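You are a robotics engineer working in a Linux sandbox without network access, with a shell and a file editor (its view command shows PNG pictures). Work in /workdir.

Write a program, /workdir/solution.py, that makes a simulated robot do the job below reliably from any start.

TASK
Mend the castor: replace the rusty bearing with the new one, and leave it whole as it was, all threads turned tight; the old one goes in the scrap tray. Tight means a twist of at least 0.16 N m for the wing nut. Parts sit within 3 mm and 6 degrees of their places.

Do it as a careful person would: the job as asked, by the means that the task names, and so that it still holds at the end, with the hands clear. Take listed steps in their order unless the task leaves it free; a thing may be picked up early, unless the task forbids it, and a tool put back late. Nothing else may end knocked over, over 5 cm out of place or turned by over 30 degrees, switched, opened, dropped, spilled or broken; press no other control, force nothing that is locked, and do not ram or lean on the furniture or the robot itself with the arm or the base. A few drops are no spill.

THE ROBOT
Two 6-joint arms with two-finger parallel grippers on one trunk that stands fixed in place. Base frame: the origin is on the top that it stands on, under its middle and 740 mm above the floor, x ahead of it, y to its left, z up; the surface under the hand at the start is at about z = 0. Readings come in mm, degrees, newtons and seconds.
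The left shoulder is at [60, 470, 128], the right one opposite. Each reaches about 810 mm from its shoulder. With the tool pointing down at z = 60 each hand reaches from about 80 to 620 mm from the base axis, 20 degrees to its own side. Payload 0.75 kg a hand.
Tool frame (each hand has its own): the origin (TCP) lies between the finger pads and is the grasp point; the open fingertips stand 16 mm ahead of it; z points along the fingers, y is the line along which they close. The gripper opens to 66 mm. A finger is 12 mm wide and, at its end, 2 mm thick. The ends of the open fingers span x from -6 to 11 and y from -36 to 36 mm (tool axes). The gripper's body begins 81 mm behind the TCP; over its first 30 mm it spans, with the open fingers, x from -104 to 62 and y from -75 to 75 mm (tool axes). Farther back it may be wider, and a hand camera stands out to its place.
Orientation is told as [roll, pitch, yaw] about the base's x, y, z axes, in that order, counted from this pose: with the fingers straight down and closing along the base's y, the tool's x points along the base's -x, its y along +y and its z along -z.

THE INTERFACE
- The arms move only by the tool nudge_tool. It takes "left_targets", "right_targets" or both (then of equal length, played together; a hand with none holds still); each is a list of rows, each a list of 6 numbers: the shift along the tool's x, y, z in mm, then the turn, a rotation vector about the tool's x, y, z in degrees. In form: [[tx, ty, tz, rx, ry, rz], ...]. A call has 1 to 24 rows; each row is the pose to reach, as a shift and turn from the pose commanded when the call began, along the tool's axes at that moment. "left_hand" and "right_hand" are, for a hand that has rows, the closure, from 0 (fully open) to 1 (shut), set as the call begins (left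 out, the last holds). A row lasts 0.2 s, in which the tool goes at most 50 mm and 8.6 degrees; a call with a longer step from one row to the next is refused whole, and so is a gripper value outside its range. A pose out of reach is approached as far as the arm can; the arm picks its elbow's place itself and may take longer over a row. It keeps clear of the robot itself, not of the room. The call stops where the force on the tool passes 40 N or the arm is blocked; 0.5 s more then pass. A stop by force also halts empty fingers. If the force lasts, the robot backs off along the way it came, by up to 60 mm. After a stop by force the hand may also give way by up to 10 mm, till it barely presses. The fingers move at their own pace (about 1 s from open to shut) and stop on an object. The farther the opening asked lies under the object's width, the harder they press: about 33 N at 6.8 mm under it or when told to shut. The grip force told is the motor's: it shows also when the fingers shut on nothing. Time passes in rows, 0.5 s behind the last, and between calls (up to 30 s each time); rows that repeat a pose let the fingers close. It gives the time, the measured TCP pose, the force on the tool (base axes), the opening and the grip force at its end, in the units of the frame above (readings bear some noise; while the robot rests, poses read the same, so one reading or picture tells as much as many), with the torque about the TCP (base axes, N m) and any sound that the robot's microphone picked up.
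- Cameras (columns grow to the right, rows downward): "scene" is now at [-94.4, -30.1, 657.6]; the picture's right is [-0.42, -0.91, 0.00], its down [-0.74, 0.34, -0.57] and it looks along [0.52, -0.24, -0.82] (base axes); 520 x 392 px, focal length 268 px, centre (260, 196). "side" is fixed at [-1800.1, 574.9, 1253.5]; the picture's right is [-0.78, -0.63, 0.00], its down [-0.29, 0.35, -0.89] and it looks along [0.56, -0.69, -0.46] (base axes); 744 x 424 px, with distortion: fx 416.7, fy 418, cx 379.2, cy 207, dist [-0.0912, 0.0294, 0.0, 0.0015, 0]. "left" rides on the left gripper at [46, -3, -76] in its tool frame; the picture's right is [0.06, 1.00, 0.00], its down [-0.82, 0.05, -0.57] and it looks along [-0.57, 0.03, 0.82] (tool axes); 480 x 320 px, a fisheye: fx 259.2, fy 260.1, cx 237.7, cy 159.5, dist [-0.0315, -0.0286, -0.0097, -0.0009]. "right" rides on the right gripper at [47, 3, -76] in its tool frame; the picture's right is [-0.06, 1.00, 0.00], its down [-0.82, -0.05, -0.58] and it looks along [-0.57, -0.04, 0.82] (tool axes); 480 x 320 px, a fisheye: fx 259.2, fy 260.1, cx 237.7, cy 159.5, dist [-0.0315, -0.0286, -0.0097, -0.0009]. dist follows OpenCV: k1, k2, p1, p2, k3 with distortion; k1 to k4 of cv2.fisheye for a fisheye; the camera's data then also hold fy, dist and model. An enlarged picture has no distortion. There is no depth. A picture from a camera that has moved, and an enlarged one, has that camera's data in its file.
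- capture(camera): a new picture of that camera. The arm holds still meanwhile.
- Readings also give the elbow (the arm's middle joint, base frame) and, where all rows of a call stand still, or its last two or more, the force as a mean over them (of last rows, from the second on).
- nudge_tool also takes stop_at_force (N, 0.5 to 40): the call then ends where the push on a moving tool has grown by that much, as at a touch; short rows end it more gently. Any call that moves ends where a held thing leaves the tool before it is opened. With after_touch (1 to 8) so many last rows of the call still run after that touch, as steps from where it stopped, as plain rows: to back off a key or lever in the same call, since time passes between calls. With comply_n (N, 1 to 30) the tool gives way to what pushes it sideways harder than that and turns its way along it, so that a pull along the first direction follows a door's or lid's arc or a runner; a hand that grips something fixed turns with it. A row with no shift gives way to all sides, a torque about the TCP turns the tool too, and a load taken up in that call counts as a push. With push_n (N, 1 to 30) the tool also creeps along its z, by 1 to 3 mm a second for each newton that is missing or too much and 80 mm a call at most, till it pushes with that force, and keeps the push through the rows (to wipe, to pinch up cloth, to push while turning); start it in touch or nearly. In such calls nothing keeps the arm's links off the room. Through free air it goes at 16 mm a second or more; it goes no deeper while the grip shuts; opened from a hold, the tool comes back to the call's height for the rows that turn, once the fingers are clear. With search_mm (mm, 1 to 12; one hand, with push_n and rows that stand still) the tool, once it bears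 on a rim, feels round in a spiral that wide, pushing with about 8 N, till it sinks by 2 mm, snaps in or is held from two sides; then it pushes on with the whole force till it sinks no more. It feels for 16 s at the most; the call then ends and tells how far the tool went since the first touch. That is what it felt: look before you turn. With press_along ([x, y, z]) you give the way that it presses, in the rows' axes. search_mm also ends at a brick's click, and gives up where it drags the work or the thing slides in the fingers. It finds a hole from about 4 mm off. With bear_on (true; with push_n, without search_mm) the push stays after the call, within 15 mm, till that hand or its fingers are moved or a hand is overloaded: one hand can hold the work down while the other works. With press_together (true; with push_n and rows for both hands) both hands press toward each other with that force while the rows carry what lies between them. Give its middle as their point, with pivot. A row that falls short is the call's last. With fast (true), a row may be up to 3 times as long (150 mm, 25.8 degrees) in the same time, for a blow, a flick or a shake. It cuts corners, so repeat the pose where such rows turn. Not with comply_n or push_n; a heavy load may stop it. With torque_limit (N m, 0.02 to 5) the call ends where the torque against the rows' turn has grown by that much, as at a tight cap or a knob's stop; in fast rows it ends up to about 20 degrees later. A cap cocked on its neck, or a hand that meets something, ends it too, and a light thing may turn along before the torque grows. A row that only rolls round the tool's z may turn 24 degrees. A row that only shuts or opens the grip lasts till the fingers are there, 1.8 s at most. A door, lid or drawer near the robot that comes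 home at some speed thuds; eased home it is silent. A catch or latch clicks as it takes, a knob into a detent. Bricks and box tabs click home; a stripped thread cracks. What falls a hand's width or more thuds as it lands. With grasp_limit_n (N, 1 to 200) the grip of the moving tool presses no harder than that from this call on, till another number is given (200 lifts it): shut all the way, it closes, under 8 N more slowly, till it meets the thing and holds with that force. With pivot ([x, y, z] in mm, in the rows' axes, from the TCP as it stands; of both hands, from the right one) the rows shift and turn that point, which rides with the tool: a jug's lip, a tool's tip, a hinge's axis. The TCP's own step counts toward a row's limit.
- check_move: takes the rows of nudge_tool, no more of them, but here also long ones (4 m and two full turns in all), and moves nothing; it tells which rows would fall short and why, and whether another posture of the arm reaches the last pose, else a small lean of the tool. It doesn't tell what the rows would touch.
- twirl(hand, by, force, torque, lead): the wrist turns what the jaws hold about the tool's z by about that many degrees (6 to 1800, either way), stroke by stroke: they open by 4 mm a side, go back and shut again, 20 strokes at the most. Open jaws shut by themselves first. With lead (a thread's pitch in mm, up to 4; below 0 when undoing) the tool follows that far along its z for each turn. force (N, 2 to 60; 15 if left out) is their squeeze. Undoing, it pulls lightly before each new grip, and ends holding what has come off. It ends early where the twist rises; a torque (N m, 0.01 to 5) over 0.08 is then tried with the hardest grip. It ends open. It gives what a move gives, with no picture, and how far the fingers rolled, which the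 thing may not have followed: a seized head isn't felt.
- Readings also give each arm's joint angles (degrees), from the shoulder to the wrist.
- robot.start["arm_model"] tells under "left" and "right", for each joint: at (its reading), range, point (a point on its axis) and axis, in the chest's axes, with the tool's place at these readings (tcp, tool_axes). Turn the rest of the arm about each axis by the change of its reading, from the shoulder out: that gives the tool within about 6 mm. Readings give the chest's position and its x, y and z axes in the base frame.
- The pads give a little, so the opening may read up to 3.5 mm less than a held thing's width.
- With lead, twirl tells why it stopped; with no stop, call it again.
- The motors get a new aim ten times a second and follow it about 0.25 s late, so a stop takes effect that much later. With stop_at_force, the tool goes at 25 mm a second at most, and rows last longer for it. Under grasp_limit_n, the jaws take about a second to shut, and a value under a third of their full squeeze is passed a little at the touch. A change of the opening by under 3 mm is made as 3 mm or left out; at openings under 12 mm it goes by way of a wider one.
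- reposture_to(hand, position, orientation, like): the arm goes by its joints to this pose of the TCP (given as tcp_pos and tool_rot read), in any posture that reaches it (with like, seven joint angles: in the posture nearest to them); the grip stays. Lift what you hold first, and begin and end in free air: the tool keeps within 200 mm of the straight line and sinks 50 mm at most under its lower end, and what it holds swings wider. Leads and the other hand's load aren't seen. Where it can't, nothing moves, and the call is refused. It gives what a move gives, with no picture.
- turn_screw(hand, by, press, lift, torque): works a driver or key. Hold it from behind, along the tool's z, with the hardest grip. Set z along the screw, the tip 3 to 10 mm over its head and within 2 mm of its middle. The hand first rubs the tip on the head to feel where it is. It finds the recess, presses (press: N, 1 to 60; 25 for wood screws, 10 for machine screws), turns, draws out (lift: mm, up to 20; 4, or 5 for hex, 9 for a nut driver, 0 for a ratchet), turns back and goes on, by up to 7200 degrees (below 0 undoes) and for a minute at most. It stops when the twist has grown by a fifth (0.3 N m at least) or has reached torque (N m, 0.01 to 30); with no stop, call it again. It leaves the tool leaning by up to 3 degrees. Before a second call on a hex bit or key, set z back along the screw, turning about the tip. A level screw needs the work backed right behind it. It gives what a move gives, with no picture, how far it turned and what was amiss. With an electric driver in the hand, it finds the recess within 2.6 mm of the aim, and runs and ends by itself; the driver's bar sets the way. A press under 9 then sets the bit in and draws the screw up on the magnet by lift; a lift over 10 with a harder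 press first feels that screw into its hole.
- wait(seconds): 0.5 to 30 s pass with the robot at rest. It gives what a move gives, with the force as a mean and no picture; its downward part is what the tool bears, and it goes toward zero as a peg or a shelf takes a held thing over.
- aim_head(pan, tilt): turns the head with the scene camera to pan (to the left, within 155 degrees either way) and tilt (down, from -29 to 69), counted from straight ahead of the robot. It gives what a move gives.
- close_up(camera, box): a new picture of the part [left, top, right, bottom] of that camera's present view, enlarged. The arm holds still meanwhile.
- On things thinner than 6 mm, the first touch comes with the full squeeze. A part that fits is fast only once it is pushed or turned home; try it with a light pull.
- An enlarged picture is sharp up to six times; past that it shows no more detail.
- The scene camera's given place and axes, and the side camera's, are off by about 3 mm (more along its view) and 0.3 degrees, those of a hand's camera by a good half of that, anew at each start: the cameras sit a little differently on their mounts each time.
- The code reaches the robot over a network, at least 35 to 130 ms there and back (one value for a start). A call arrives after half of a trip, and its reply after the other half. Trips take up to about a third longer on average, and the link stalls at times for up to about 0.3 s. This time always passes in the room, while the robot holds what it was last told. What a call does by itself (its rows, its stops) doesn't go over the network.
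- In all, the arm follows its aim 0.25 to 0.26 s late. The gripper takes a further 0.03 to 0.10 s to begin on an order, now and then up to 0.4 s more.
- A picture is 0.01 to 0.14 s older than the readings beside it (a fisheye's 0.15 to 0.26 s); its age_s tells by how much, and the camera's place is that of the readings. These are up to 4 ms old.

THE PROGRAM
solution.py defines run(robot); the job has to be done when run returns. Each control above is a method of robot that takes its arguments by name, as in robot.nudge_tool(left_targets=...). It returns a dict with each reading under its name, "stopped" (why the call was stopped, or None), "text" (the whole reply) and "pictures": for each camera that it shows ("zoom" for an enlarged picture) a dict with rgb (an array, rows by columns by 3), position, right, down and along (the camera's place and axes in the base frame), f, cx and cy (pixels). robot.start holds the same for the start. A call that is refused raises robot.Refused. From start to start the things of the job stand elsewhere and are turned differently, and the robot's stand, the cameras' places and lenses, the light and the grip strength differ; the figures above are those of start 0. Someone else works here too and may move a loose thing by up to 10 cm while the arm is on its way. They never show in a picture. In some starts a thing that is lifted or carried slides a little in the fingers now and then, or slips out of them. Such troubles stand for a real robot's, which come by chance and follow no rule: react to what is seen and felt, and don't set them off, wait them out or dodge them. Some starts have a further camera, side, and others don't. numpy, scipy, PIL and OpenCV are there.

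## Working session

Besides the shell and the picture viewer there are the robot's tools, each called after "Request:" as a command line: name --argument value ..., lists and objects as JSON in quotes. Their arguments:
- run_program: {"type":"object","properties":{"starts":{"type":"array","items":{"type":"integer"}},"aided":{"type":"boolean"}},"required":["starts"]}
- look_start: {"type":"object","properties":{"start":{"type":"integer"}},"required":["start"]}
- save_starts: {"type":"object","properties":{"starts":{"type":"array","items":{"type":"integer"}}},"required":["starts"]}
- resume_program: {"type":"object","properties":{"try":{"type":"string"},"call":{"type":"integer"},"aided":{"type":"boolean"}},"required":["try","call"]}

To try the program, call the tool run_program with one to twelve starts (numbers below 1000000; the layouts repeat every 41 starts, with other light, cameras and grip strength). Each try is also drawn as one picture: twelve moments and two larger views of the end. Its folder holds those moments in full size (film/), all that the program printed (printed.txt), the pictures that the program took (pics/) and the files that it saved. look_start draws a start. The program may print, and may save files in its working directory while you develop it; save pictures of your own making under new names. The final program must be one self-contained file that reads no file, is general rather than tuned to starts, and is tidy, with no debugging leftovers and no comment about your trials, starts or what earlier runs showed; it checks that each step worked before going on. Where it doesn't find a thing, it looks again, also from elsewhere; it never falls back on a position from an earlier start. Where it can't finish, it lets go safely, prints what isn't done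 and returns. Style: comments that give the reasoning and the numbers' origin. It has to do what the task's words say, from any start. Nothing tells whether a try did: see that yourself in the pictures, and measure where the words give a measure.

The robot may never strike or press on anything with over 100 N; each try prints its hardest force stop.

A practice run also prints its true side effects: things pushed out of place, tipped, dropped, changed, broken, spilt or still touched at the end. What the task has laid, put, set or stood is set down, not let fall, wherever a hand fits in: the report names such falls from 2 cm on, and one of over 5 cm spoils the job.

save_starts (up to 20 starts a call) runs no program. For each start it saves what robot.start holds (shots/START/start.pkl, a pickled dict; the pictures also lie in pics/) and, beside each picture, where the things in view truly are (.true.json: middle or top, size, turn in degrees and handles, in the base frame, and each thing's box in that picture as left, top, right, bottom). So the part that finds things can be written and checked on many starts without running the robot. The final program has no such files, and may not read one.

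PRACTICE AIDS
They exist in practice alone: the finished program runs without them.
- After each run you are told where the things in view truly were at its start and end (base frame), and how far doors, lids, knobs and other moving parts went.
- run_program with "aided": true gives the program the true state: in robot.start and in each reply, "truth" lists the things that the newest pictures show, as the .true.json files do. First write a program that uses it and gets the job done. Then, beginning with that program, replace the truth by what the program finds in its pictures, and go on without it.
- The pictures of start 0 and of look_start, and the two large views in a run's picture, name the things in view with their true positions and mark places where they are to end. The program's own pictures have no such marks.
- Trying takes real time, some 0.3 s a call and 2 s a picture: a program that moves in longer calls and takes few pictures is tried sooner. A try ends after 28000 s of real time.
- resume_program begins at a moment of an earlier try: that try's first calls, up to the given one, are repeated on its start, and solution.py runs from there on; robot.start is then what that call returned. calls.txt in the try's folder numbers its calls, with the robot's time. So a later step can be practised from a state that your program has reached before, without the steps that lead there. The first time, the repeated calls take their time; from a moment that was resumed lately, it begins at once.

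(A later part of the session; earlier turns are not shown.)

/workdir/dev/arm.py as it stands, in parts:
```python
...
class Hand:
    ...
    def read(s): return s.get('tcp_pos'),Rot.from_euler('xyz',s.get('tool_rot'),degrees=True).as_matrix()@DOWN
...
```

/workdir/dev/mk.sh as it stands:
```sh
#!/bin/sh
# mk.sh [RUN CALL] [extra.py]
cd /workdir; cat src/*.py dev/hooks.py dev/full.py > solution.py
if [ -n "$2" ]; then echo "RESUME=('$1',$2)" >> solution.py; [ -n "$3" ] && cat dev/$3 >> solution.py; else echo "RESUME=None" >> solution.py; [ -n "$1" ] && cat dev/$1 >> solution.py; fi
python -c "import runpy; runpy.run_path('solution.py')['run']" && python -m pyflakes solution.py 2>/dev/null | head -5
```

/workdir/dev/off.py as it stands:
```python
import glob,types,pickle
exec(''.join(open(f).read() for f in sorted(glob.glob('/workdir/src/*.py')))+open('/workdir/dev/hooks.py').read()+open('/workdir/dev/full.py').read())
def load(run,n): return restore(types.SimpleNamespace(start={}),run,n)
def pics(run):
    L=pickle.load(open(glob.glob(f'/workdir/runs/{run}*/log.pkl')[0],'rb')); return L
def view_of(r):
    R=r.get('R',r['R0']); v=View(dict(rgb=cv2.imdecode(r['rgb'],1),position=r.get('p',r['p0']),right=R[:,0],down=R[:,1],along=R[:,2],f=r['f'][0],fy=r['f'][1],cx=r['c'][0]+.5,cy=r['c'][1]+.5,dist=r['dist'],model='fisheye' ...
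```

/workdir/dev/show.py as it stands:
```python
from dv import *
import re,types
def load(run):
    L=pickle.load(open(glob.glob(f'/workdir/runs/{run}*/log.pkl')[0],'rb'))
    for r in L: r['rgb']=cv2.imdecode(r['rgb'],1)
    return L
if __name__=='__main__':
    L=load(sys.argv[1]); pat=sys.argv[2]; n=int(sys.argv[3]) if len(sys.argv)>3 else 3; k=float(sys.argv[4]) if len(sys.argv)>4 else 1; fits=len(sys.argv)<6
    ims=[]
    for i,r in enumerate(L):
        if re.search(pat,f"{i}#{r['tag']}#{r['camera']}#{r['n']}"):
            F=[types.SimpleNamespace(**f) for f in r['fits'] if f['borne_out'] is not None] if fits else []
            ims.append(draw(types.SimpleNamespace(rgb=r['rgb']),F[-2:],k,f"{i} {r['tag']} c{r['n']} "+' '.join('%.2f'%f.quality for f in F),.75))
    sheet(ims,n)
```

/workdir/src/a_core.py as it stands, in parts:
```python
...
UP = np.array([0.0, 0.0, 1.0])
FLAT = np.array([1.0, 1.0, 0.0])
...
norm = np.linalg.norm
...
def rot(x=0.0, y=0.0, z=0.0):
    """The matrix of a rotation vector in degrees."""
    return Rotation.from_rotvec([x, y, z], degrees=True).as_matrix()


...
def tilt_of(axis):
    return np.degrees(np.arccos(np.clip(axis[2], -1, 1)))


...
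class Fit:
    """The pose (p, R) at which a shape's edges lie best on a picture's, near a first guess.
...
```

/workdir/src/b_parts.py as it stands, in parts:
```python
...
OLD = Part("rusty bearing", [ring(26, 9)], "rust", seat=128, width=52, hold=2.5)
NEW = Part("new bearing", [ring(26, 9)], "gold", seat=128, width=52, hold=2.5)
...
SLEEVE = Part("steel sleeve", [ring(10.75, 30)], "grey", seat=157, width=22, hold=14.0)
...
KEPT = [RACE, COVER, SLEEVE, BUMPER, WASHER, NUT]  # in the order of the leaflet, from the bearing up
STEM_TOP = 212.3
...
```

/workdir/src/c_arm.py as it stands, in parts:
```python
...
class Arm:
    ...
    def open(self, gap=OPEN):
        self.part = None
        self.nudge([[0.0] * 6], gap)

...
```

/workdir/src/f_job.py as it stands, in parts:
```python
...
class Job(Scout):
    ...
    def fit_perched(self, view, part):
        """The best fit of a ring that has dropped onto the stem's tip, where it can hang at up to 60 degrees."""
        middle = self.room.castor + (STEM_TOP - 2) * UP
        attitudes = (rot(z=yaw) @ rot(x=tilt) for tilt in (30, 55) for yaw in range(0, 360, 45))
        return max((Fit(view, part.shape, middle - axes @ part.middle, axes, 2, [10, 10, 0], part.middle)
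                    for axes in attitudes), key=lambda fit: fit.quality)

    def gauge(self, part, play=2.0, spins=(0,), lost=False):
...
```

```bash
cd /workdir; cat > /tmp/t.py <<'E'
exec(open('dev/off.py').read())
def fp(castor,view,part,foot,play,pivot,tilts=(30,55)):
    att=[rot(z=yaw)@rot(x=t) for t in tilts for yaw in range(0,360,45)]
    if foot is None:
        fs=[Fit(view,part.shape,castor+(STEM_TOP-2)*UP-a@part.middle,a,2,[10,10,0],part.middle) for a in att]
    else:
        fs=[Fit(view,part.shape,castor+(STEM_TOP-foot)*UP,a,play,[10,10,0],pivot*UP) for a in att]
    f=max(fs,key=lambda f:f.quality)
    return 'q %.2f p %s tilt %.0f |'%(f.quality,np.round(f.p-castor,1),tilt_of(f.R[:,2]))
import sys
names={p.name:p for p in [OLD,NEW]+KEPT}
for run in sys.argv[1:]:
    L=pics(run); ck=pickle.load(open(f'runs/{run}/ck.pkl','rb'))
    J=load(run,sorted(ck)[3]); castor=J.room.castor
    for r in L:
        if r['tag'].startswith('gauge<find_again'):
            part=[names[f['name']] for f in r['fits'] if f['name'] in names][-1]
            t=r['truth'].get(part.name)
            v=view_of(r)
            print(run,r['i'],part.name,t and (t['centre'],t['tilt']))
            print('    ',fp(castor,v,part,None,0,0),fp(castor,v,part,4,2.5,3),fp(castor,v,part,6,3,3),fp(castor,v,part,8,3,3))
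E
for r in 087_start370 087_start373 085_start402 087_start402 087_start369 087_start379 087_start380; do python /tmp/t.py $r > /tmp/o_$r.txt 2>&1 & done; wait; cat /tmp/o_08*.txt
```

```text
085_start402 29 thick washer ([348.0, -30.0, 209.0], 38)
     q 0.90 p [  0.   -0.7 208.5] tilt 37 | q 0.92 p [ -0.2  -0.9 209. ] tilt 38 | q 0.90 p [ -0.1  -0.7 208.7] tilt 38 | q 0.91 p [ -0.2  -0.9 209. ] tilt 38 |
085_start402 165 thick washer ([347.0, -33.0, 209.0], 61)
     q 0.91 p [  0.6   2.8 208.3] tilt 52 | q 0.91 p [  0.6   2.7 208.4] tilt 53 | q 0.91 p [  0.6   2.8 208.2] tilt 52 | q 0.90 p [  0.6   2.8 208.3] tilt 53 |
085_start402 168 thick washer ([297.0, -242.0, 13.0], 159)
     q 0.32 p [  3.4  -3.7 208.3] tilt 50 | q 0.33 p [  3.4  -3.6 208. ] tilt 50 | q 0.32 p [  1.    1.3 206. ] tilt 59 | q 0.35 p [ -0.8   2.4 205. ] tilt 69 |
085_start402 238 thick washer ([349.0, -30.0, 190.0], 180)
     q 0.38 p [  0.4   0.8 205.9] tilt 28 | q 0.40 p [  3.9   1.8 211.3] tilt 62 | q 0.45 p [ -2.5  -2.2 200.9] tilt 30 | q 0.50 p [  0.2  -1.8 202.6] tilt 71 |
087_start369 28 thick washer ([300.0, -30.0, 190.0], 0)
     q 0.38 p [ -0.7  -4.1 206.9] tilt 38 | q 0.37 p [ -0.5  -4.  206.5] tilt 36 | q 0.43 p [ -6.5  -6.1 204.2] tilt 14 | q 0.59 p [ -4.7  -4.7 200.1] tilt 12 |
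087_start369 54 dust cover ([183.0, 190.0, 6.0], 0)
     q 0.17 p [ -6.8  -1.9 206.4] tilt 58 | q 0.15 p [ -1.   -4.8 207. ] tilt 61 | q 0.15 p [ -0.8  -4.5 204.9] tilt 60 | q 0.17 p [ -5.3  -1.5 202.7] tilt 59 |
087_start369 62 top race ([197.0, -61.0, 4.0], 0)
     q 0.17 p [ -4.3   0.5 208.9] tilt 73 | q 0.18 p [  1.7  -1.  208.9] tilt 74 | q 0.26 p [ -3.6   1.2 206.8] tilt 77 | q 0.20 p [ -1.9  -4.5 203.2] tilt 64 |
087_start369 69 rusty bearing ([295.0, -33.0, 210.0], 57)
     q 0.71 p [ -2.2  -0.1 204.6] tilt 21 | q 0.90 p [ -1.6  -1.1 208.2] tilt 56 | q 0.90 p [ -1.6  -1.1 208.2] tilt 56 | q 0.90 p [ -1.6  -1.1 208.2] tilt 56 |
087_start369 73 rusty bearing ([186.0, -101.0, 10.0], 12)
     q 0.14 p [  0.3   0.4 205.7] tilt 30 | q 0.15 p [ -0.2  -1.  208.2] tilt 33 | q 0.14 p [  0.   -0.5 207.2] tilt 32 | q 0.13 p [  0.5  -2.  204.3] tilt 62 |
087_start369 102 top race ([300.0, -30.0, 141.0], 0)
     q 0.19 p [ -3.3   4.3 209.9] tilt 81 | q 0.17 p [ -2.   -2.5 207.3] tilt 66 | q 0.22 p [ -7.4  -2.8 204.6] tilt 56 | q 0.21 p [ -6.2  -2.4 202.4] tilt 57 |
087_start369 107 dust cover ([299.0, -30.0, 151.0], 0)
     q 0.17 p [ -6.4  -1.7 206.3] tilt 55 | q 0.13 p [  0.2  -0.4 208.7] tilt 70 | q 0.18 p [ -0.2  -8.  202.6] tilt 65 | q 0.16 p [ -0.1  -7.5 201.2] tilt 65 |
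087_start369 128 thick washer ([300.0, -29.0, 190.0], 0)
     q 0.37 p [ -0.5  -4.8 206.3] tilt 29 | q 0.36 p [ -4.1  -2.5 207. ] tilt 30 | q 0.53 p [ -2.1  -6.3 201.2] tilt 22 | q 0.56 p [ -1.9  -5.9 200.4] tilt 21 |
087_start369 135 wing nut ([94.0, 41.0, 10.0], 133)
     q 0.34 p [ -9.2   2.7 198.6] tilt 39 | q 0.26 p [  0.4  -3.9 206. ] tilt 55 | q 0.27 p [ -2.9  -3.7 205.6] tilt 67 | q 0.24 p [ -1.1  -1.4 203.2] tilt 59 |
087_start370 28 thick washer ([404.0, 142.0, 9.0], 159)
     q 0.42 p [ -3.   -1.1 209.8] tilt 72 | q 0.35 p [ -0.7  -3.6 210. ] tilt 62 | q 0.42 p [ -6.2  -0.9 203.4] tilt 53 | q 0.44 p [ -9.2   1.2 199.4] tilt 31 |
087_start370 49 dust cover ([514.0, 18.0, 8.0], 3)
     q 0.28 p [  1.1   2.3 209.3] tilt 65 | q 0.29 p [  2.3   0.3 208.6] tilt 61 | q 0.35 p [  1.6   0.4 206.2] tilt 64 | q 0.32 p [  1.9  -0.1 205.1] tilt 64 |
087_start370 73 new bearing ([613.0, 151.0, 27.0], 99)
     q 0.42 p [ -0.5   2.9 208.4] tilt 65 | q 0.39 p [  0.1   2.2 207.5] tilt 65 | q 0.39 p [  0.2   1.8 206.7] tilt 65 | q 0.41 p [  0.3   1.3 205.8] tilt 65 |
087_start370 115 top race ([351.0, 69.0, 141.0], 0)
     q 0.45 p [ -1.3   0.5 209. ] tilt 61 | q 0.41 p [  0.3   1.1 208.3] tilt 63 | q 0.44 p [  0.7   0.7 207.2] tilt 64 | q 0.44 p [ -1.   -1.1 205.4] tilt 62 |
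087_start370 121 dust cover ([351.0, 70.0, 151.0], 0)
     q 0.25 p [ -0.    8.9 205.9] tilt 66 | q 0.27 p [ -3.5   1.  206.7] tilt 57 | q 0.34 p [ -4.4   5.7 205.1] tilt 46 | q 0.33 p [ -4.3   5.6 204.2] tilt 46 |
087_start370 126 steel sleeve ([339.0, 76.0, 217.0], 51)
     q 0.25 p [  3.1  17.7 202.1] tilt 62 | q 0.47 p [ -3.2  -1.1 207.2] tilt 43 | q 0.47 p [ -3.1  -1.3 206.7] tilt 43 | q 0.45 p [ -1.6  -2.2 202.8] tilt 33 |
087_start370 521 steel sleeve ([339.0, 76.0, 217.0], 51)
     q 0.26 p [  4.4  -1.4 195.6] tilt 27 | q 0.37 p [ -4.4  -1.7 206.6] tilt 34 | q 0.38 p [ -1.9  -1.8 204.2] tilt 57 | q 0.39 p [  2.8  -0.4 204.9] tilt 27 |
087_start373 53 dust cover ([174.0, 22.0, 6.0], 0)
     q 0.20 p [ -4.7  -5.8 209.6] tilt 82 | q 0.19 p [ -2.9   3.3 205.9] tilt 62 | q 0.24 p [ -5.4   5.2 204.7] tilt 56 | q 0.21 p [ -7.4  -1.4 203.9] tilt 36 |
087_start373 62 top race ([531.0, 101.0, 4.0], 0)
     q 0.21 p [  1.2  -1.9 209.5] tilt 44 | q 0.23 p [ -3.5  -0.8 208.4] tilt 57 | q 0.23 p [ -3.   -1.1 207.1] tilt 57 | q 0.26 p [ -3.3  -1.9 205.6] tilt 57 |
087_start373 72 rusty bearing ([398.0, 71.0, 213.0], 20)
     q 0.92 p [ -0.    0.5 209.6] tilt 19 | q 0.93 p [ -0.    0.5 209.6] tilt 19 | q 0.93 p [ -0.1   0.5 209.7] tilt 19 | q 0.93 p [ -0.1   0.5 209.7] tilt 19 |
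087_start373 88 new bearing ([400.0, 71.0, 213.0], 10)
     q 0.98 p [  0.1   0.2 208.5] tilt 10 | q 0.97 p [ -0.    0.2 208.6] tilt 10 | q 0.97 p [ -0.    0.2 208.6] tilt 10 | q 0.97 p [  0.    0.2 208.6] tilt 10 |
087_start373 96 top race ([332.0, 68.0, 12.0], 163)
     q 0.24 p [ -5.1  -1.8 206.4] tilt 47 | q 0.33 p [  0.1  -3.1 210.3] tilt 62 | q 0.25 p [ -4.5  -1.9 203.8] tilt 45 | q 0.27 p [ -4.2  -2.1 202.8] tilt 45 |
087_start373 118 dust cover ([400.0, 70.0, 151.0], 0)
     q 0.17 p [ -6.3  -3.7 205.2] tilt 42 | q 0.19 p [ -4.2   4.5 205.7] tilt 55 | q 0.29 p [ -7.6   4.3 204.5] tilt 48 | q 0.31 p [ -8.    3.8 202.3] tilt 50 |
087_start373 124 steel sleeve ([404.0, 76.0, 220.0], 30)
     q 0.41 p [  1.1  17.1 200.3] tilt 63 | q 0.90 p [ -0.3  -0.6 207.4] tilt 30 | q 0.90 p [ -0.2  -0.7 207.3] tilt 30 | q 0.90 p [ -0.2  -0.7 207.3] tilt 30 |
087_start373 218 steel sleeve ([404.0, 76.0, 220.0], 30)
     q 0.53 p [  4.6  -5.9 196.6] tilt 29 | q 0.90 p [ -0.3  -0.5 207.3] tilt 30 | q 0.90 p [ -0.3  -0.5 207.2] tilt 30 | q 0.90 p [ -0.3  -0.5 207.1] tilt 30 |
087_start373 292 steel sleeve ([404.0, 76.0, 220.0], 30)
     q 0.44 p [ -0.1  18.  201.3] tilt 64 | q 0.88 p [ -0.2  -0.3 207.3] tilt 31 | q 0.90 p [ -0.2  -0.3 207.2] tilt 31 | q 0.90 p [ -0.1  -0.3 207.1] tilt 31 |
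087_start373 344 steel sleeve ([404.0, 76.0, 220.0], 30)
     q 0.52 p [  6.   -6.4 196.1] tilt 30 | q 0.93 p [ -0.3  -0.4 207.2] tilt 31 | q 0.92 p [ -0.3  -0.5 207.1] tilt 31 | q 0.92 p [ -0.2  -0.5 207.1] tilt 31 |
087_start373 396 steel sleeve ([404.0, 76.0, 220.0], 30)
     q 0.53 p [  5.   -5.9 197.1] tilt 29 | q 0.94 p [ -0.1  -0.7 207.3] tilt 30 | q 0.93 p [ -0.1  -0.7 207.1] tilt 31 | q 0.93 p [ -0.   -0.7 207.1] tilt 31 |
087_start373 470 steel sleeve ([404.0, 76.0, 220.0], 30)
     q 0.53 p [  6.   -6.1 196.7] tilt 30 | q 0.95 p [ -0.1  -0.6 207.2] tilt 31 | q 0.95 p [ -0.   -0.6 207.1] tilt 31 | q 0.95 p [  0.   -0.6 207. ] tilt 31 |
087_start373 525 steel sleeve ([404.0, 76.0, 220.0], 30)
     q 0.51 p [  5.8  -6.2 196.9] tilt 30 | q 0.91 p [ -0.3  -0.5 207.3] tilt 31 | q 0.91 p [ -0.2  -0.5 207.2] tilt 31 | q 0.92 p [ -0.2  -0.5 207.2] tilt 31 |
087_start373 579 steel sleeve ([404.0, 76.0, 220.0], 30)
     q 0.40 p [ -0.   17.6 201.1] tilt 63 | q 0.93 p [ -0.1  -0.5 207.3] tilt 31 | q 0.93 p [ -0.1  -0.6 207.2] tilt 31 | q 0.93 p [ -0.1  -0.6 207.1] tilt 31 |
087_start373 632 steel sleeve ([404.0, 76.0, 220.0], 30)
     q 0.50 p [  4.8  -5.6 195.9] tilt 27 | q 0.92 p [ -0.3  -0.5 207.3] tilt 30 | q 0.93 p [ -0.3  -0.5 207.2] tilt 30 | q 0.93 p [ -0.2  -0.5 207.2] tilt 31 |
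087_start379 35 thick washer ([350.0, 70.0, 190.0], 0)
     q 0.40 p [ -0.6   3.7 207.1] tilt 33 | q 0.41 p [  2.5  -1.  210.1] tilt 57 | q 0.49 p [ -2.6   5.2 202.6] tilt 20 | q 0.46 p [ -2.5   5.  202.1] tilt 20 |
087_start379 57 dust cover ([351.0, 70.0, 151.0], 0)
     q 0.23 p [ -8.5   1.2 205.9] tilt 53 | q 0.31 p [  1.1  -1.8 209.8] tilt 66 | q 0.29 p [ -1.4   3.1 204.6] tilt 63 | q 0.22 p [ -1.2   1.5 202.8] tilt 64 |
087_start379 68 top race ([351.0, 70.0, 141.0], 0)
     q 0.38 p [  1.    1.5 209.2] tilt 61 | q 0.40 p [ -0.8  -0.1 207.1] tilt 61 | q 0.46 p [ -0.7  -0.4 206.4] tilt 61 | q 0.45 p [ -0.5  -1.1 205.1] tilt 61 |
087_start379 83 new bearing ([349.0, 70.0, 213.0], 10)
     q 0.85 p [  1.6  -0.1 207.2] tilt 13 | q 0.87 p [  1.5  -0.  207.4] tilt 13 | q 0.86 p [  1.6  -0.1 207.2] tilt 13 | q 0.85 p [  1.3   0.1 207.5] tilt 12 |
087_start379 117 thick washer ([350.0, 70.0, 190.0], 0)
     q 0.45 p [  0.2  -0.6 210.6] tilt 61 | q 0.41 p [ -1.3   5.  207. ] tilt 28 | q 0.43 p [ -2.7   1.3 202.2] tilt 63 | q 0.48 p [ -3.4   1.4 200.4] tilt 22 |
087_start380 29 thick washer ([49.0, -157.0, 17.0], 90)
     q 0.38 p [ -3.9   3.5 206.1] tilt 35 | q 0.71 p [  6.3  -0.4 212.6] tilt 64 | q 0.69 p [  7.2  -0.2 210.8] tilt 64 | q 0.68 p [  8.   -0.4 209.1] tilt 64 |
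087_start380 75 thick washer ([49.0, -157.0, 17.0], 90)
     q 0.35 p [  0.2  -0.4 206.5] tilt 27 | q 0.66 p [  7.4  -0.2 212.5] tilt 64 | q 0.65 p [  8.3  -0.2 210.8] tilt 64 | q 0.65 p [  9.1   0.1 209. ] tilt 64 |
087_start380 95 dust cover ([166.0, 50.0, 10.0], 176)
     q 0.29 p [ -1.7  -0.4 206.9] tilt 48 | q 0.39 p [  0.6   0.1 209.6] tilt 63 | q 0.39 p [  1.3   0.  208.2] tilt 63 | q 0.39 p [  2.1  -0.1 206.5] tilt 63 |
087_start380 103 top race ([349.0, 20.0, 141.0], 0)
     q 0.28 p [ -6.1  -0.1 206.5] tilt 48 | q 0.60 p [  5.7   0.1 211.4] tilt 64 | q 0.61 p [  6.4  -0.2 210. ] tilt 64 | q 0.41 p [  6.8  -0.8 208.9] tilt 64 |
087_start380 115 rusty bearing ([350.0, 20.0, 133.0], 0)
     q 0.92 p [  0.    0.5 209.3] tilt 16 | q 0.92 p [  0.    0.5 209.3] tilt 16 | q 0.93 p [  0.    0.5 209.3] tilt 16 | q 0.92 p [  0.    0.5 209.3] tilt 16 |
087_start380 206 dust cover ([351.0, 20.0, 151.0], 0)
     q 0.23 p [  9.2   3.1 210.8] tilt 76 | q 0.35 p [  1.6  -0.2 209.8] tilt 62 | q 0.37 p [  2.1  -0.3 208.7] tilt 62 | q 0.30 p [ -5.7   6.2 201.3] tilt 44 |
087_start380 264 wing nut ([350.0, 20.0, 216.0], 0)
     q 0.44 p [  0.5  -1.  200.5] tilt 3 | q 0.43 p [ -1.4   1.3 207.3] tilt 64 | q 0.47 p [ -0.6   0.3 205.8] tilt 64 | q 0.42 p [ -0.   -0.2 204.8] tilt 64 |
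087_start402 30 thick washer ([350.0, -29.0, 190.0], 0)
     q 0.39 p [ -1.2  -5.3 206.2] tilt 26 | q 0.39 p [ -1.3  -5.5 206.5] tilt 27 | q 0.52 p [ -3.   -6.2 202.6] tilt 19 | q 0.50 p [ -2.8  -5.9 201.8] tilt 18 |
087_start402 54 dust cover ([350.0, -30.0, 151.0], 0)
     q 0.17 p [ -7.   -1.8 205.2] tilt 54 | q 0.14 p [ -3.2  -3.7 206.6] tilt 59 | q 0.17 p [ -2.7  -3.6 205.3] tilt 58 | q 0.19 p [ -5.1  -1.5 202.2] tilt 54 |
087_start402 64 top race ([350.0, -30.0, 141.0], 0)
     q 0.20 p [ -3.5   4.1 209.9] tilt 81 | q 0.19 p [ -3.7   1.9 208.5] tilt 76 | q 0.17 p [ -4.9   2.6 205.8] tilt 65 | q 0.18 p [ -4.4   3.  204.1] tilt 64 |
087_start402 89 top race ([351.0, -30.0, 141.0], 0)
     q 0.21 p [ -4.    4.8 210. ] tilt 80 | q 0.17 p [ -3.1   3.1 208.9] tilt 74 | q 0.19 p [ -3.2   1.7 206.6] tilt 75 | q 0.14 p [ -2.4   0.4 204.4] tilt 68 |
087_start402 101 steel sleeve ([350.0, -30.0, 172.0], 0)
     q 0.35 p [  2.1   0.8 194.4] tilt 26 | q 0.26 p [ -3.  -1. 206.] tilt 49 | q 0.30 p [ -1.2  -1.2 203.6] tilt 49 | q 0.32 p [ -0.7  -0.5 202.1] tilt 49 |
087_start402 114 thick washer ([521.0, -27.0, 6.0], 171)
     q 0.29 p [ -4.3  -4.  205.1] tilt 28 | q 0.30 p [ -2.   -6.  204.7] tilt 29 | q 0.40 p [ -0.8  -5.4 201.9] tilt 27 | q 0.40 p [ -0.4  -5.1 200.8] tilt 27 |
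```

```bash
cd /workdir; sed -n '/^class Fit/,/^class Chart/p' src/a_core.py | head -130; cat > /tmp/t2.py <<'E'
exec(open('/tmp/t.py').read().split('import sys')[0])
run='087_start370'
L=pics(run); ck=pickle.load(open(f'runs/{run}/ck.pkl','rb'))
J=load(run,sorted(ck)[3]); castor=J.room.castor
for i in (126,521):
    r=L[i]; v=view_of(r); f=r['fits'][0]; v.p,v.R=f['vp'],f['vR']
    print(i,fp(castor,v,SLEEVE,4,2.5,3),fp(castor,v,SLEEVE,4,2.5,3,(25,45,60)))
E
python /tmp/t2.py; cd dev; PYTHONPATH=$PYTHONPATH:. python show.py 087_start370 '^(126|521)#' 2 2
```

```text
class Fit:
    """The pose (p, R) at which a shape's edges lie best on a picture's, near a first guess.

    `play` (mm) and `turn` (degrees, about `pivot`) tell how unsure that guess is along the
    base's axes. `quality` is the share of the visible edges that the picture bears out.
    """
    # A shape in its true pose has some 0.7 to 0.9, since steel mirrors the mat and so loses
    # edges; chance gives up to about 0.45.
    GOOD, FAIR = 0.65, 0.52

    def __init__(self, view, shape, p, R, play, turn, pivot=(0, 0, 0)):
        self.view, self.shape, self.pivot = view, shape, np.array(pivot, float)
        self.p, self.R, self.moved, self.quality = np.array(p, float), R, np.zeros(6), 0.0
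        self.prior = np.r_[np.broadcast_to(play, 3), np.broadcast_to(turn, 3)] + 1e-4
        spread, random = np.diag(self.prior), np.random.default_rng(0)
        for blur in (2.0, 1.4):
            if not self.linearise():
                return
            self.search(spread, blur, random)
            # What is left to find afterwards: half the first guess's spread, or some 3 pixels.
            known = np.diag(4 / self.prior ** 2) + self.J.T @ self.J / len(self.J) / 9
            spread = np.linalg.cholesky(np.linalg.inv(known))
        for reach in (4.0, 3.0, 2.5, 2.5):
            if not self.linearise():
                return
            self.refine(reach)

    def linearise(self):
        """Project the edges; J tells how far each moves across itself per mm and degree."""
        view = self.view
        points, tangents, weights = self.shape.edges(self.R.T @ (view.p - self.p))
        points, tangents = points @ self.R.T + self.p, tangents @ self.R.T
        seen = view.shows(points)
        points, tangents, self.weights = points[seen], tangents[seen], weights[seen]
        self.pixels = view.project(points)
        self.normals = unit(view.project(points + 0.05 * tangents) - self.pixels)[:, ::-1] * [-1, 1]
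        shift = np.stack([((view.project(points + 0.05 * axis) - self.pixels) * self.normals).sum(1)
                          for axis in np.eye(3)], 1) / 0.05
        self.J = np.c_[shift, np.radians(np.cross(points - self.p - self.R @ self.pivot, shift))]
        return len(points) >= 20

    def step(self, change):
        pivot = self.p + self.R @ self.pivot
        self.R = rot(*change[3:]) @ self.R
        self.p = pivot + change[:3] - self.R @ self.pivot
        self.moved += change

    def search(self, spread, blur, random):
        """Try random poses in ever smaller clouds round the best ones."""
        reach = int(np.clip(3 * norm(self.J @ spread, axis=1).max() + 4, 6, 90))
        strength = self.view.edge_strength(self.pixels, self.normals,
                                           np.arange(-reach, reach + 0.1, 0.5), blur)
        strength /= strength + 0.015  # about the picture's grain: any clear edge counts alike
        strength -= 0.7 * ndimage.uniform_filter1d(strength, 41, axis=1, mode="nearest")  # clutter
        strength *= self.weights[:, None] / self.weights.sum()
        best = np.zeros((1, 6))
        for scale, count in ((1, 5000), (0.4, 2500), (0.2, 1500), (0.08, 1000)):
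            cloud = random.normal(size=(count, 6)) @ spread.T * scale
            tried = np.vstack([best, best[random.integers(len(best), size=count)] + cloud])
            cells = np.clip(np.round((tried @ self.J.T + reach) * 2), 0, 4 * reach).astype(int)
            score = strength[np.arange(len(strength)), cells].sum(1)
            score -= 0.004 * (((self.moved + tried) / self.prior) ** 2).sum(1)
            best = tried[np.argsort(-score)[:max(3, int(60 * scale))]]
        self.step(best[0])

    def refine(self, reach):
        """Pull each point to the nearest clear edge within `reach` pixels, by robust least squares."""
        offsets = np.arange(-reach - 0.5, reach + 0.6, 0.5)
        strength = self.view.edge_strength(self.pixels, self.normals, offsets, 1.0)
        middle = strength[:, 1:-1]
        appeal = middle / (middle + 0.02) * np.exp(-0.85 * (offsets[1:-1] / reach) ** 2)
        appeal *= (middle >= strength[:, :-2]) & (middle > strength[:, 2:])
        peak = appeal.argmax(1) + 1
        a, b, c = (strength[np.arange(len(peak)), peak + k] for k in (-1, 0, 1))
        clear = np.clip(b / 0.012 - 0.25, 0, 1) * (appeal.max(1) > 0)
        miss = np.where(clear > 0, offsets[peak] + 0.25 * (a - c) / np.minimum(a - 2 * b + c, -1e-9), 0)
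        change = np.zeros(6)
        for _ in range(5):
            # Neighbouring points err alike, so all together count as 60 at most.
            w = self.weights * clear * min(1, 60 / len(miss)) / (1 + ((miss - self.J @ change) / 0.9) ** 2) ** 2
            change = np.linalg.solve(self.J.T @ (self.J * w[:, None]) + np.diag(self.prior ** -2),
                                     self.J.T @ (w * miss) - self.moved / self.prior ** 2)
        self.step(change)
        self.borne_out = (clear > 0.3) & (abs(miss - self.J @ change) < 1.5)
        self.quality = self.weights @ self.borne_out / self.weights.sum()


def find_pose(view, shape, p, R, play, turn, pivot=(0, 0, 0)):
    """A Fit; where the first guess proves too far off, one from a wider search or from guesses round it."""
    best = Fit(view, shape, p, R, play, turn, pivot)
    tries = [(p, wider, Fit.GOOD) for wider in (2, 4)]
    tries += [(p + view.R @ aside * play, 1.5, Fit.FAIR + 0.04) for aside in np.vstack([circle(3, 6), circle(6, 12)])]
    for start, wider, enough in tries:
        if best.quality < enough:
            rough = Fit(view, shape, start, R, np.multiply(play, wider), np.multiply(turn, wider ** 0.7), pivot)
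            fine = Fit(view, shape, rough.p, rough.R, play, turn, pivot)
            best = fine if fine.quality > best.quality + 0.05 else best
    return best


126 q 0.47 p [ -1.4   0.1 207.9] tilt 35 | q 0.41 p [ -1.8   1.  209.5] tilt 41 |
521 q 0.57 p [ -0.2   0.2 205.5] tilt 45 | q 0.84 p [ -1.2   1.2 208.3] tilt 50 |
```

View /tmp/a.png

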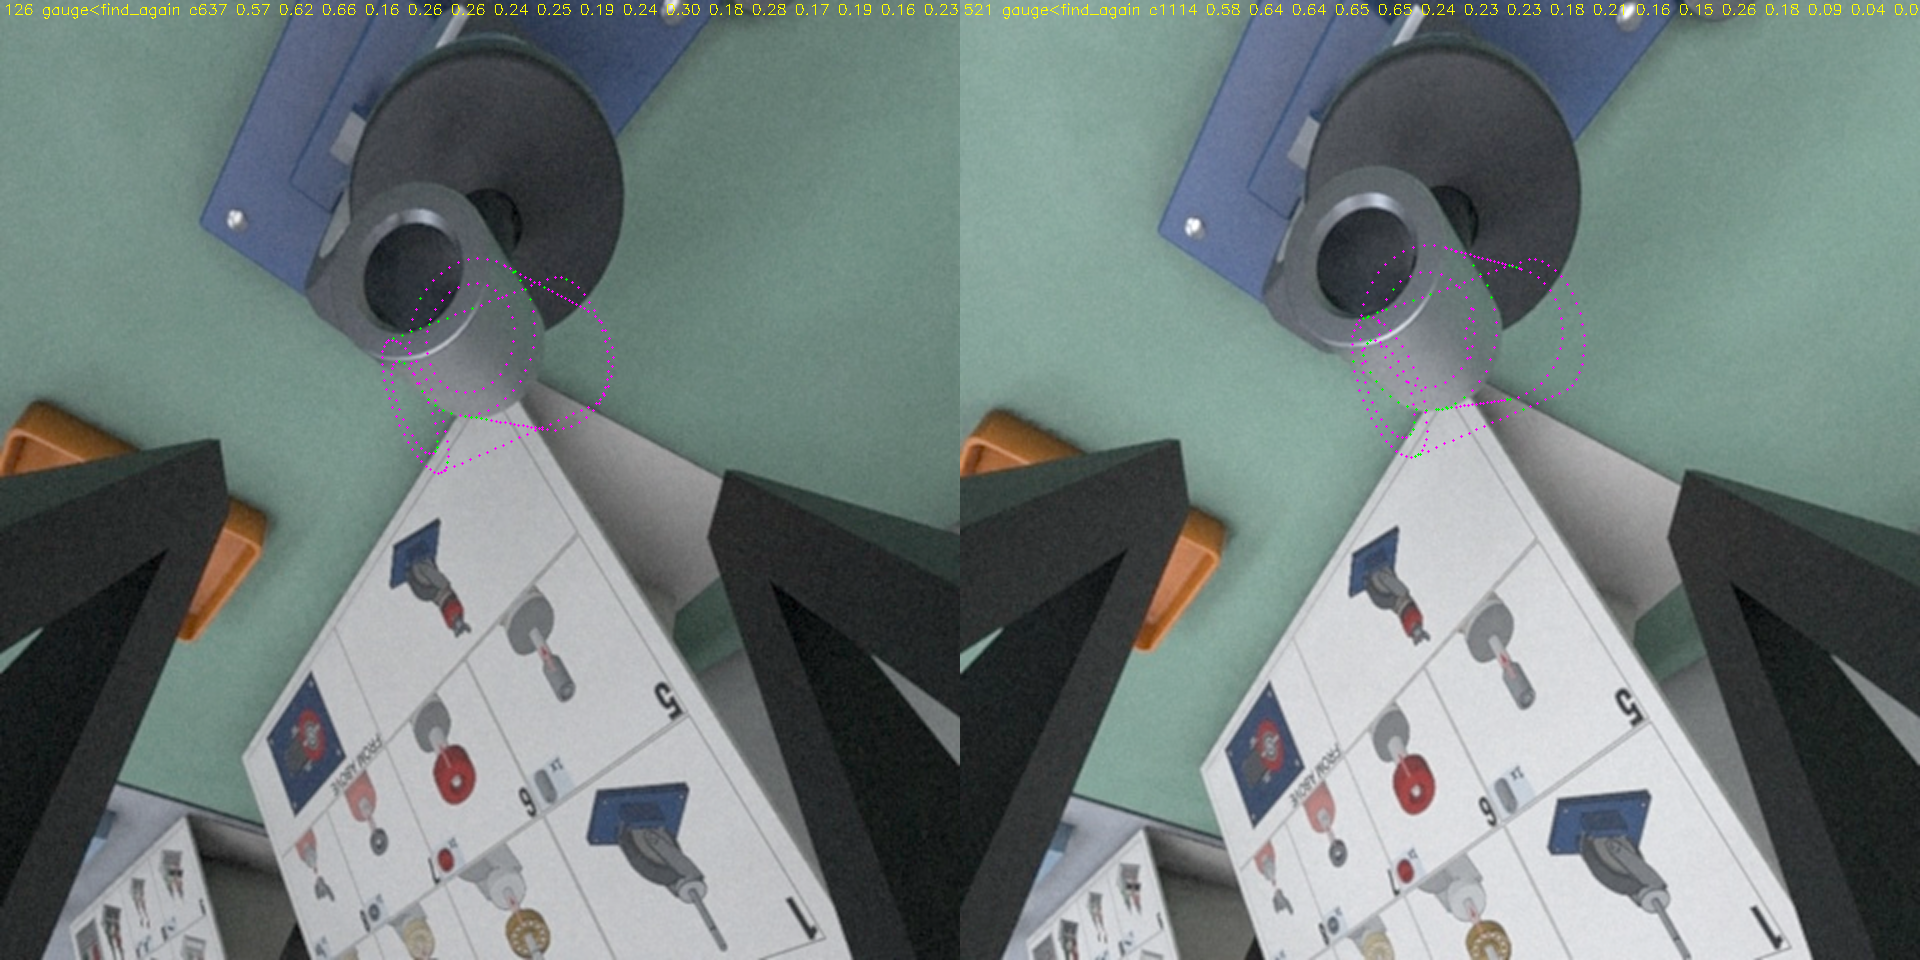

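```bash
cd /workdir; cat > /tmp/t2.py <<'E'
exec(open('dev/off.py').read())
def fp(castor,view,part,play=2.5,tilts=(30,55),step=45,passes=2,keep=4):
    foot=castor+(STEM_TOP-4)*UP
    fits=[Fit(view,part.shape,foot,rot(z=yaw)@rot(x=t),play,[10,10,0],3*UP) for t in tilts for yaw in range(0,360,step)]
    for _ in range(passes):
        fits=sorted(fits,key=lambda f:-f.quality)[:keep]
        fits+=[Fit(view,part.shape,f.p,f.R,play,[10,10,0],3*UP) for f in fits]
    f=max(fits,key=lambda f:f.quality)
    return 'q %.2f p %s tilt %.0f |'%(f.quality,np.round(f.p-castor,1),tilt_of(f.R[:,2]))
run='087_start370'
L=pics(run); ck=pickle.load(open(f'runs/{run}/ck.pkl','rb'))
J=load(run,sorted(ck)[3]); castor=J.room.castor
for i in (126,521):
  for raw in (0,1):
    r=L[i]; v=view_of(r); f=r['fits'][0]
    if raw: v.p,v.R=f['vp'],f['vR']
    t=time.time()
    print(i,raw,fp(castor,v,SLEEVE,passes=1),fp(castor,v,SLEEVE),fp(castor,v,SLEEVE,step=30,passes=1),fp(castor,v,SLEEVE,step=30,passes=0),time.time()-t)
E
python /tmp/t2.py
```

```text
126 0 q 0.85 p [ -4.1   0.2 209.5] tilt 51 | q 0.86 p [ -4.1   0.3 209.7] tilt 51 | q 0.86 p [ -4.1   0.3 209.7] tilt 51 | q 0.86 p [ -4.    0.2 209.5] tilt 51 | 2.781296968460083
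126 1 q 0.86 p [ -1.2   1.3 209.7] tilt 50 | q 0.86 p [ -1.2   1.3 209.7] tilt 50 | q 0.86 p [ -1.1   1.3 209.7] tilt 50 | q 0.86 p [ -1.1   1.3 209.7] tilt 50 | 2.748521566390991
521 0 q 0.46 p [ -4.5  -1.1 207.1] tilt 34 | q 0.46 p [ -4.5  -1.1 207.1] tilt 34 | q 0.83 p [ -4.2  -1.1 207.7] tilt 52 | q 0.81 p [ -4.2  -1.1 207.6] tilt 52 | 2.67349910736084
521 1 q 0.81 p [ -1.1   1.1 208.1] tilt 50 | q 0.83 p [ -1.2   1.2 208.4] tilt 50 | q 0.83 p [ -1.2   1.2 208.3] tilt 50 | q 0.83 p [ -1.2   1.2 208.3] tilt 50 | 2.7292075157165527
```

```bash
cd /workdir; cat > /tmp/e.py <<'E'
p='/workdir/src/f_job.py'
s=open(p).read()
old='''        middle = self.room.castor + (STEM_TOP - 2) * UP
        attitudes = (rot(z=yaw) @ rot(x=tilt) for tilt in (30, 55) for yaw in range(0, 360, 45))
        return max((Fit(view, part.shape, middle - axes @ part.middle, axes, 2, [10, 10, 0], part.middle)
                    for axes in attitudes), key=lambda fit: fit.quality)
'''
new='''        foot = self.room.castor + (STEM_TOP - 4) * UP
        fits = [Fit(view, part.shape, foot, rot(z=yaw) @ rot(x=tilt), 2.5, [10, 10, 0], 3 * UP)
                for tilt in (30, 55) for yaw in range(0, 360, 30)]
        # The tip has to be in the bore: a ring seen edge on beside it would only be some other straight edge.
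        return max(fits, key=lambda fit: fit.quality * (norm((fit.p - foot) * FLAT) < 5))
'''
assert old in s
open(p,'w').write(s.replace(old,new))
E
python /tmp/e.py
cat > /tmp/t.py <<'E'
exec(open('dev/off.py').read())
import sys
names={p.name:p for p in [OLD,NEW]+KEPT}
for run in sys.argv[1:]:
    L=pics(run); ck=pickle.load(open(f'runs/{run}/ck.pkl','rb'))
    J=load(run,sorted(ck)[3]); castor=J.room.castor
    for r in L:
        if r['tag'].startswith('gauge<find_again'):
            part=[names[f['name']] for f in r['fits'] if f['name'] in names][-1]
            t=r['truth'].get(part.name)
            f=J.fit_perched(view_of(r),part)
            if f.quality>.52 or t['centre'][2]>200: print(run,r['i'],part.name,t and (t['centre'],t['tilt']),'q %.2f p %s tilt %.0f |'%(f.quality,np.round(f.p-castor,1),tilt_of(f.R[:,2])))
E
for r in 087_start370 087_start373 085_start402 087_start402 087_start369 087_start379 087_start380; do python /tmp/t.py $r > /tmp/o_$r.txt 2>&1 & done; wait; cat /tmp/o_08*.txt; grep -n "STEP steel sleeve lost" runs/087_start37[03]/notes.txt | head -20; sed -n '/def take/,/def sink/p' src/c_arm.py
```

```text
085_start402 29 thick washer ([348.0, -30.0, 209.0], 38) q 0.91 p [ -0.2  -0.9 209. ] tilt 38 |
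085_start402 165 thick washer ([347.0, -33.0, 209.0], 61) q 0.92 p [  0.6   2.7 208.4] tilt 53 |
087_start369 69 rusty bearing ([295.0, -33.0, 210.0], 57) q 0.90 p [ -1.6  -1.2 208.2] tilt 57 |
087_start370 126 steel sleeve ([339.0, 76.0, 217.0], 51) q 0.86 p [ -4.    0.2 209.5] tilt 51 |
087_start370 521 steel sleeve ([339.0, 76.0, 217.0], 51) q 0.81 p [ -4.2  -1.1 207.6] tilt 52 |
087_start373 72 rusty bearing ([398.0, 71.0, 213.0], 20) q 0.93 p [ -0.1   0.5 209.7] tilt 19 |
087_start373 88 new bearing ([400.0, 71.0, 213.0], 10) q 0.97 p [ -0.    0.2 208.6] tilt 10 |
087_start373 124 steel sleeve ([404.0, 76.0, 220.0], 30) q 0.90 p [ -0.2  -0.6 207.4] tilt 30 |
087_start373 218 steel sleeve ([404.0, 76.0, 220.0], 30) q 0.90 p [ -0.3  -0.5 207.3] tilt 30 |
087_start373 292 steel sleeve ([404.0, 76.0, 220.0], 30) q 0.88 p [ -0.2  -0.3 207.3] tilt 31 |
087_start373 344 steel sleeve ([404.0, 76.0, 220.0], 30) q 0.93 p [ -0.3  -0.4 207.2] tilt 31 |
087_start373 396 steel sleeve ([404.0, 76.0, 220.0], 30) q 0.94 p [ -0.1  -0.7 207.3] tilt 30 |
087_start373 470 steel sleeve ([404.0, 76.0, 220.0], 30) q 0.95 p [ -0.1  -0.6 207.1] tilt 31 |
087_start373 525 steel sleeve ([404.0, 76.0, 220.0], 30) q 0.91 p [ -0.3  -0.5 207.3] tilt 31 |
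087_start373 579 steel sleeve ([404.0, 76.0, 220.0], 30) q 0.93 p [ -0.1  -0.5 207.3] tilt 31 |
087_start373 632 steel sleeve ([404.0, 76.0, 220.0], 30) q 0.92 p [ -0.3  -0.5 207.3] tilt 30 |
087_start379 83 new bearing ([349.0, 70.0, 213.0], 10) q 0.87 p [  1.5   0.  207.4] tilt 12 |
087_start380 115 rusty bearing ([350.0, 20.0, 133.0], 0) q 0.92 p [  0.    0.5 209.3] tilt 16 |
087_start380 264 wing nut ([350.0, 20.0, 216.0], 0) q 0.43 p [ -1.4   1.3 207.3] tilt 64 |
runs/087_start370/notes.txt:1081:[636] == STEP steel sleeve lost -> on the castor t 1045 cpu 64
runs/087_start370/notes.txt:1088:[638] == STEP steel sleeve lost -> on the castor t 1051 cpu 66
runs/087_start370/notes.txt:1106:[675] == STEP steel sleeve lost -> on the castor t 1091 cpu 93
runs/087_start370/notes.txt:1137:[713] == STEP steel sleeve lost -> on the castor t 1140 cpu 120
runs/087_start370/notes.txt:1171:[752] == STEP steel sleeve lost -> on the castor t 1191 cpu 147
runs/087_start370/notes.txt:1196:[791] == STEP steel sleeve lost -> on the castor t 1242 cpu 175
runs/087_start370/notes.txt:1224:[830] == STEP steel sleeve lost -> on the castor t 1293 cpu 203
runs/087_start370/notes.txt:1264:[869] == STEP steel sleeve lost -> on the castor t 1343 cpu 229
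runs/087_start370/notes.txt:1285:[906] == STEP steel sleeve lost -> on the castor t 1393 cpu 252
runs/087_start370/notes.txt:1313:[944] == STEP steel sleeve lost -> on the castor t 1439 cpu 278
runs/087_start370/notes.txt:1346:[982] == STEP steel sleeve lost -> on the castor t 1489 cpu 304
runs/087_start370/notes.txt:1377:[1021] == STEP steel sleeve lost -> on the castor t 1537 cpu 329
runs/087_start370/notes.txt:1450:[1115] == STEP steel sleeve lost -> on the castor t 1690 cpu 391
runs/087_start373/notes.txt:1019:[623] == STEP steel sleeve lost -> on the castor t 1009 cpu 62
runs/087_start373/notes.txt:1024:[625] == STEP steel sleeve lost -> on the castor t 1015 cpu 64
runs/087_start373/notes.txt:1056:[650] == STEP steel sleeve lost -> on the castor t 1046 cpu 83
runs/087_start373/notes.txt:1088:[677] == STEP steel sleeve lost -> on the castor t 1088 cpu 103
runs/087_start373/notes.txt:1144:[750] == STEP steel sleeve lost -> on the castor t 1219 cpu 151
runs/087_start373/notes.txt:1181:[776] == STEP steel sleeve lost -> on the castor t 1253 cpu 170
runs/087_start373/notes.txt:1255:[851] == STEP steel sleeve lost -> on the castor t 1387 cpu 219
    def take(self, part, place, axes):
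        """Shut the fingers on a part in that pose; their gap tells whether they have got it."""
        self.nudge([[0.0] * 6], 0, grasp_limit_n=part.squeeze)
        # The fingers part toward their roots; their pads give by up to 3.5 mm, and rubber a little more.
        # The nut is held more lightly: there, so narrow a gap means that the hub is half squeezed out.
        parting = max(Fingers.section((self.tip() - place - axes @ part.waist) @ self.pose()[1][:, 2])[1], 0)
        span, give = part.span(axes, self.pose()[1][:, 1]), 3.3 if part.winged else 4.5
        if not -give < self.gap() + 2 * parting - span < 2.5 + 2 * parting:
            raise Mishap(f"the fingers are {self.gap():.0f} mm apart on the {part.name}")
        self.set_load(place, axes)
        self.least_gap = span - 9
        self.part, self.askew, self.grip_lean = part, tipped(axes), self.load_lean()

    def look(self, box=NEAR):
        """A picture from the hand, with the camera's true place and the fingers marked as in the way."""
        view = self.link.picture(self.side, box)
        p, R = self.read_pose()
        view.p = p + self.shift + self.skew @ (view.p - p + R @ self.mount)
        view.R = self.skew @ view.R
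        view.block(Shape([Fingers(self.gap())]), *self.pose())
        if self.part:
            self.check_load(view)
        return view

    def check_load(self, view):
        """See how the held part really sits, since it may slide in the fingers, or pivot between them."""
        part, (place, axes) = self.part, self.load()
        pinch = (part.hold + 3) * UP
        fit = find_pose(view, part.shape, place, axes, 2, 3, pinch)
        spins = (0, 25, -25) if part.winged else (0,)  # the nut can also roll between them
        for angle, spin in itertools.product((0, 15, -15, 30, -30, 45, -45, 60, -60), spins):
            if fit.quality < Fit.GOOD and (angle or spin):
                turned = rot(*angle * self.pose()[1][:, 1]) @ axes @ rot(z=spin)
                rough = Fit(view, part.shape, place + (axes - turned) @ pinch, turned, 3, 6, pinch)
                fine = Fit(view, part.shape, rough.p, rough.R, 2, 3, pinch)
                fit = fine if fine.quality > max(fit.quality, Fit.FAIR) + 0.08 else fit
        view.load_seen = fit.quality > Fit.FAIR
        if view.load_seen:
            self.set_load(fit.p, fit.R)
            self.askew |= abs(self.load_lean() - self.grip_lean) > 18
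        view.block(part.shape, *self.load())

    def calibrate(self):
        """Find how the camera really sits on the hand, from where it sees the fingertips."""
        view, (p, R) = self.link.picture(self.side, self.NEAR), self.read_pose()
        fit = Fit(view, Fingers(self.gap()), p, R, 2.5, 0)
        if fit.quality > 0.8:
            self.mount = R.T @ (p - fit.p)
            # The upper third of the picture lies between the fingertips and the foot of the arm.
            pixels = np.array(list(itertools.product(*np.linspace((9, 9), view.size * [0.98, 0.35], 30).T)))
            self.link.learn_hue(view, view.p + 300 * view.ray(pixels))

    def correct(self, view, fit, place, up=UP, keep=True):
        """What was fitted is known to be at `place`, its `up` vertical: blame the difference on the readings."""
        # Between two looks their error changes by under 4 degrees; the fit of a small part may seem to say more.
        (p, R), back = self.pose(), righting(fit.R @ up, most=4)
        self.shift, self.skew = self.shift + place + back @ (p - fit.p) - p, back @ self.skew
        view.p, view.R = place + back @ (view.p - fit.p), back @ view.R
        if keep:
            self.errors.append((p, R, np.r_[self.shift, rotvec(self.skew)]))

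    def recall(self, p, R):
        """Expect the readings to err at this pose as at the most similar ones; the median outvotes a bad fit."""
        if self.errors:
            places, attitudes, errors = map(np.array, zip(*self.errors))
            unlike = norm(places - p, axis=1) + norm(rotvec(R.T @ attitudes), axis=1)
            usual = np.median(errors[unlike < unlike.min() + 20], 0)
            self.shift, self.skew = usual[:3], rot(*usual[3:])
```

```bash
cd /workdir; diff -r src dev/src_bak12; sh dev/mk.sh 087_start370 636 x_one.py; tail -3 solution.py
```

```text
diff -r src/f_job.py dev/src_bak12/f_job.py
352,356c352,355
<         foot = self.room.castor + (STEM_TOP - 4) * UP
<         fits = [Fit(view, part.shape, foot, rot(z=yaw) @ rot(x=tilt), 2.5, [10, 10, 0], 3 * UP)
<                 for tilt in (30, 55) for yaw in range(0, 360, 30)]
<         # The tip has to be in the bore: a ring seen edge on beside it would only be some other straight edge.
<         return max(fits, key=lambda fit: fit.quality * (norm((fit.p - foot) * FLAT) < 5))
---
>         middle = self.room.castor + (STEM_TOP - 2) * UP
>         attitudes = (rot(z=yaw) @ rot(x=tilt) for tilt in (30, 55) for yaw in range(0, 360, 45))
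>         return max((Fit(view, part.shape, middle - axes @ part.middle, axes, 2, [10, 10, 0], part.middle)
>                     for axes in attitudes), key=lambda fit: fit.quality)
RESUME=('087_start370',636)
def main(J):
    J.steps=J.steps[:1]; J.work()
```

Request:
resume_program --try "087_start370" --call 636 --aided true

```text
start 370: the program ran to its end; ended at 1129 s after 56 calls; force stops 1, the hardest at 40 N; side effects: none; picture: runs/088_start370/film.png
truly, at the start (base frame, mm): new bearing middle [126.0, -77.0, 5.0], turned 18.0 degrees; top race middle [350.0, 70.0, 141.0], turned -90.0 degrees; dust cover middle [350.0, 70.0, 151.0], turned -90.0 degrees; steel sleeve middle [350.0, 70.0, 172.0], turned -90.0 degrees; red bumper middle [350.0, 70.0, 168.0], turned -90.0 degrees; thick washer middle [350.0, 70.0, 190.0], turned -90.0 degrees; wing nut middle [350.0, 70.0, 206.0], turned -90.0 degrees; rusty bearing middle [350.0, 70.0, 133.0], turned -90.0 degrees; castor scrap top [330.0, -230.0, 4.0], turned -90.0 degrees; green pump head middle [277.0, -660.0, 14.0], turned -90.0 degrees; pump spring middle [410.0, -705.0, 34.0], turned -90.0 degrees; scrap tray middle [330.0, -230.0, 14.0], turned -90.0 degrees; screw collar middle [290.0, -745.0, 14.0], turned -90.0 degrees; draining block middle [410.0, -735.0, 20.0], turned -90.0 degrees; leaflet middle [551.0, -216.0, 133.0], turned -82.0 degrees; pump plunger middle [410.0, -760.0, 41.0], turned -90.0 degrees
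truly, at the end (base frame, mm): new bearing middle [350.0, 69.0, 133.0], turned 168.0 degrees; top race middle [351.0, 69.0, 141.0], turned -90.0 degrees; dust cover middle [351.0, 70.0, 151.0], turned -150.0 degrees; steel sleeve middle [350.0, 71.0, 172.0], turned -124.0 degrees; red bumper middle [333.0, 200.0, 11.0], turned -81.0 degrees; thick washer middle [404.0, 142.0, 9.0], turned -37.0 degrees; wing nut middle [222.0, 64.0, 12.0], turned 90.0 degrees; rusty bearing middle [323.0, -225.0, 9.0], turned 108.0 degrees; castor scrap top [324.0, -230.0, 4.0], turned -90.0 degrees; scrap tray middle [324.0, -230.0, 14.0], turned -90.0 degrees; leaflet middle [551.0, -216.0, 133.0], turned -82.0 degrees; green pump head middle [277.0, -660.0, 14.0], turned -90.0 degrees; valve ball middle [410.0, -650.0, 44.0], turned -90.0 degrees
left [] calls 692 pics 14 real 87 cpu 8
```

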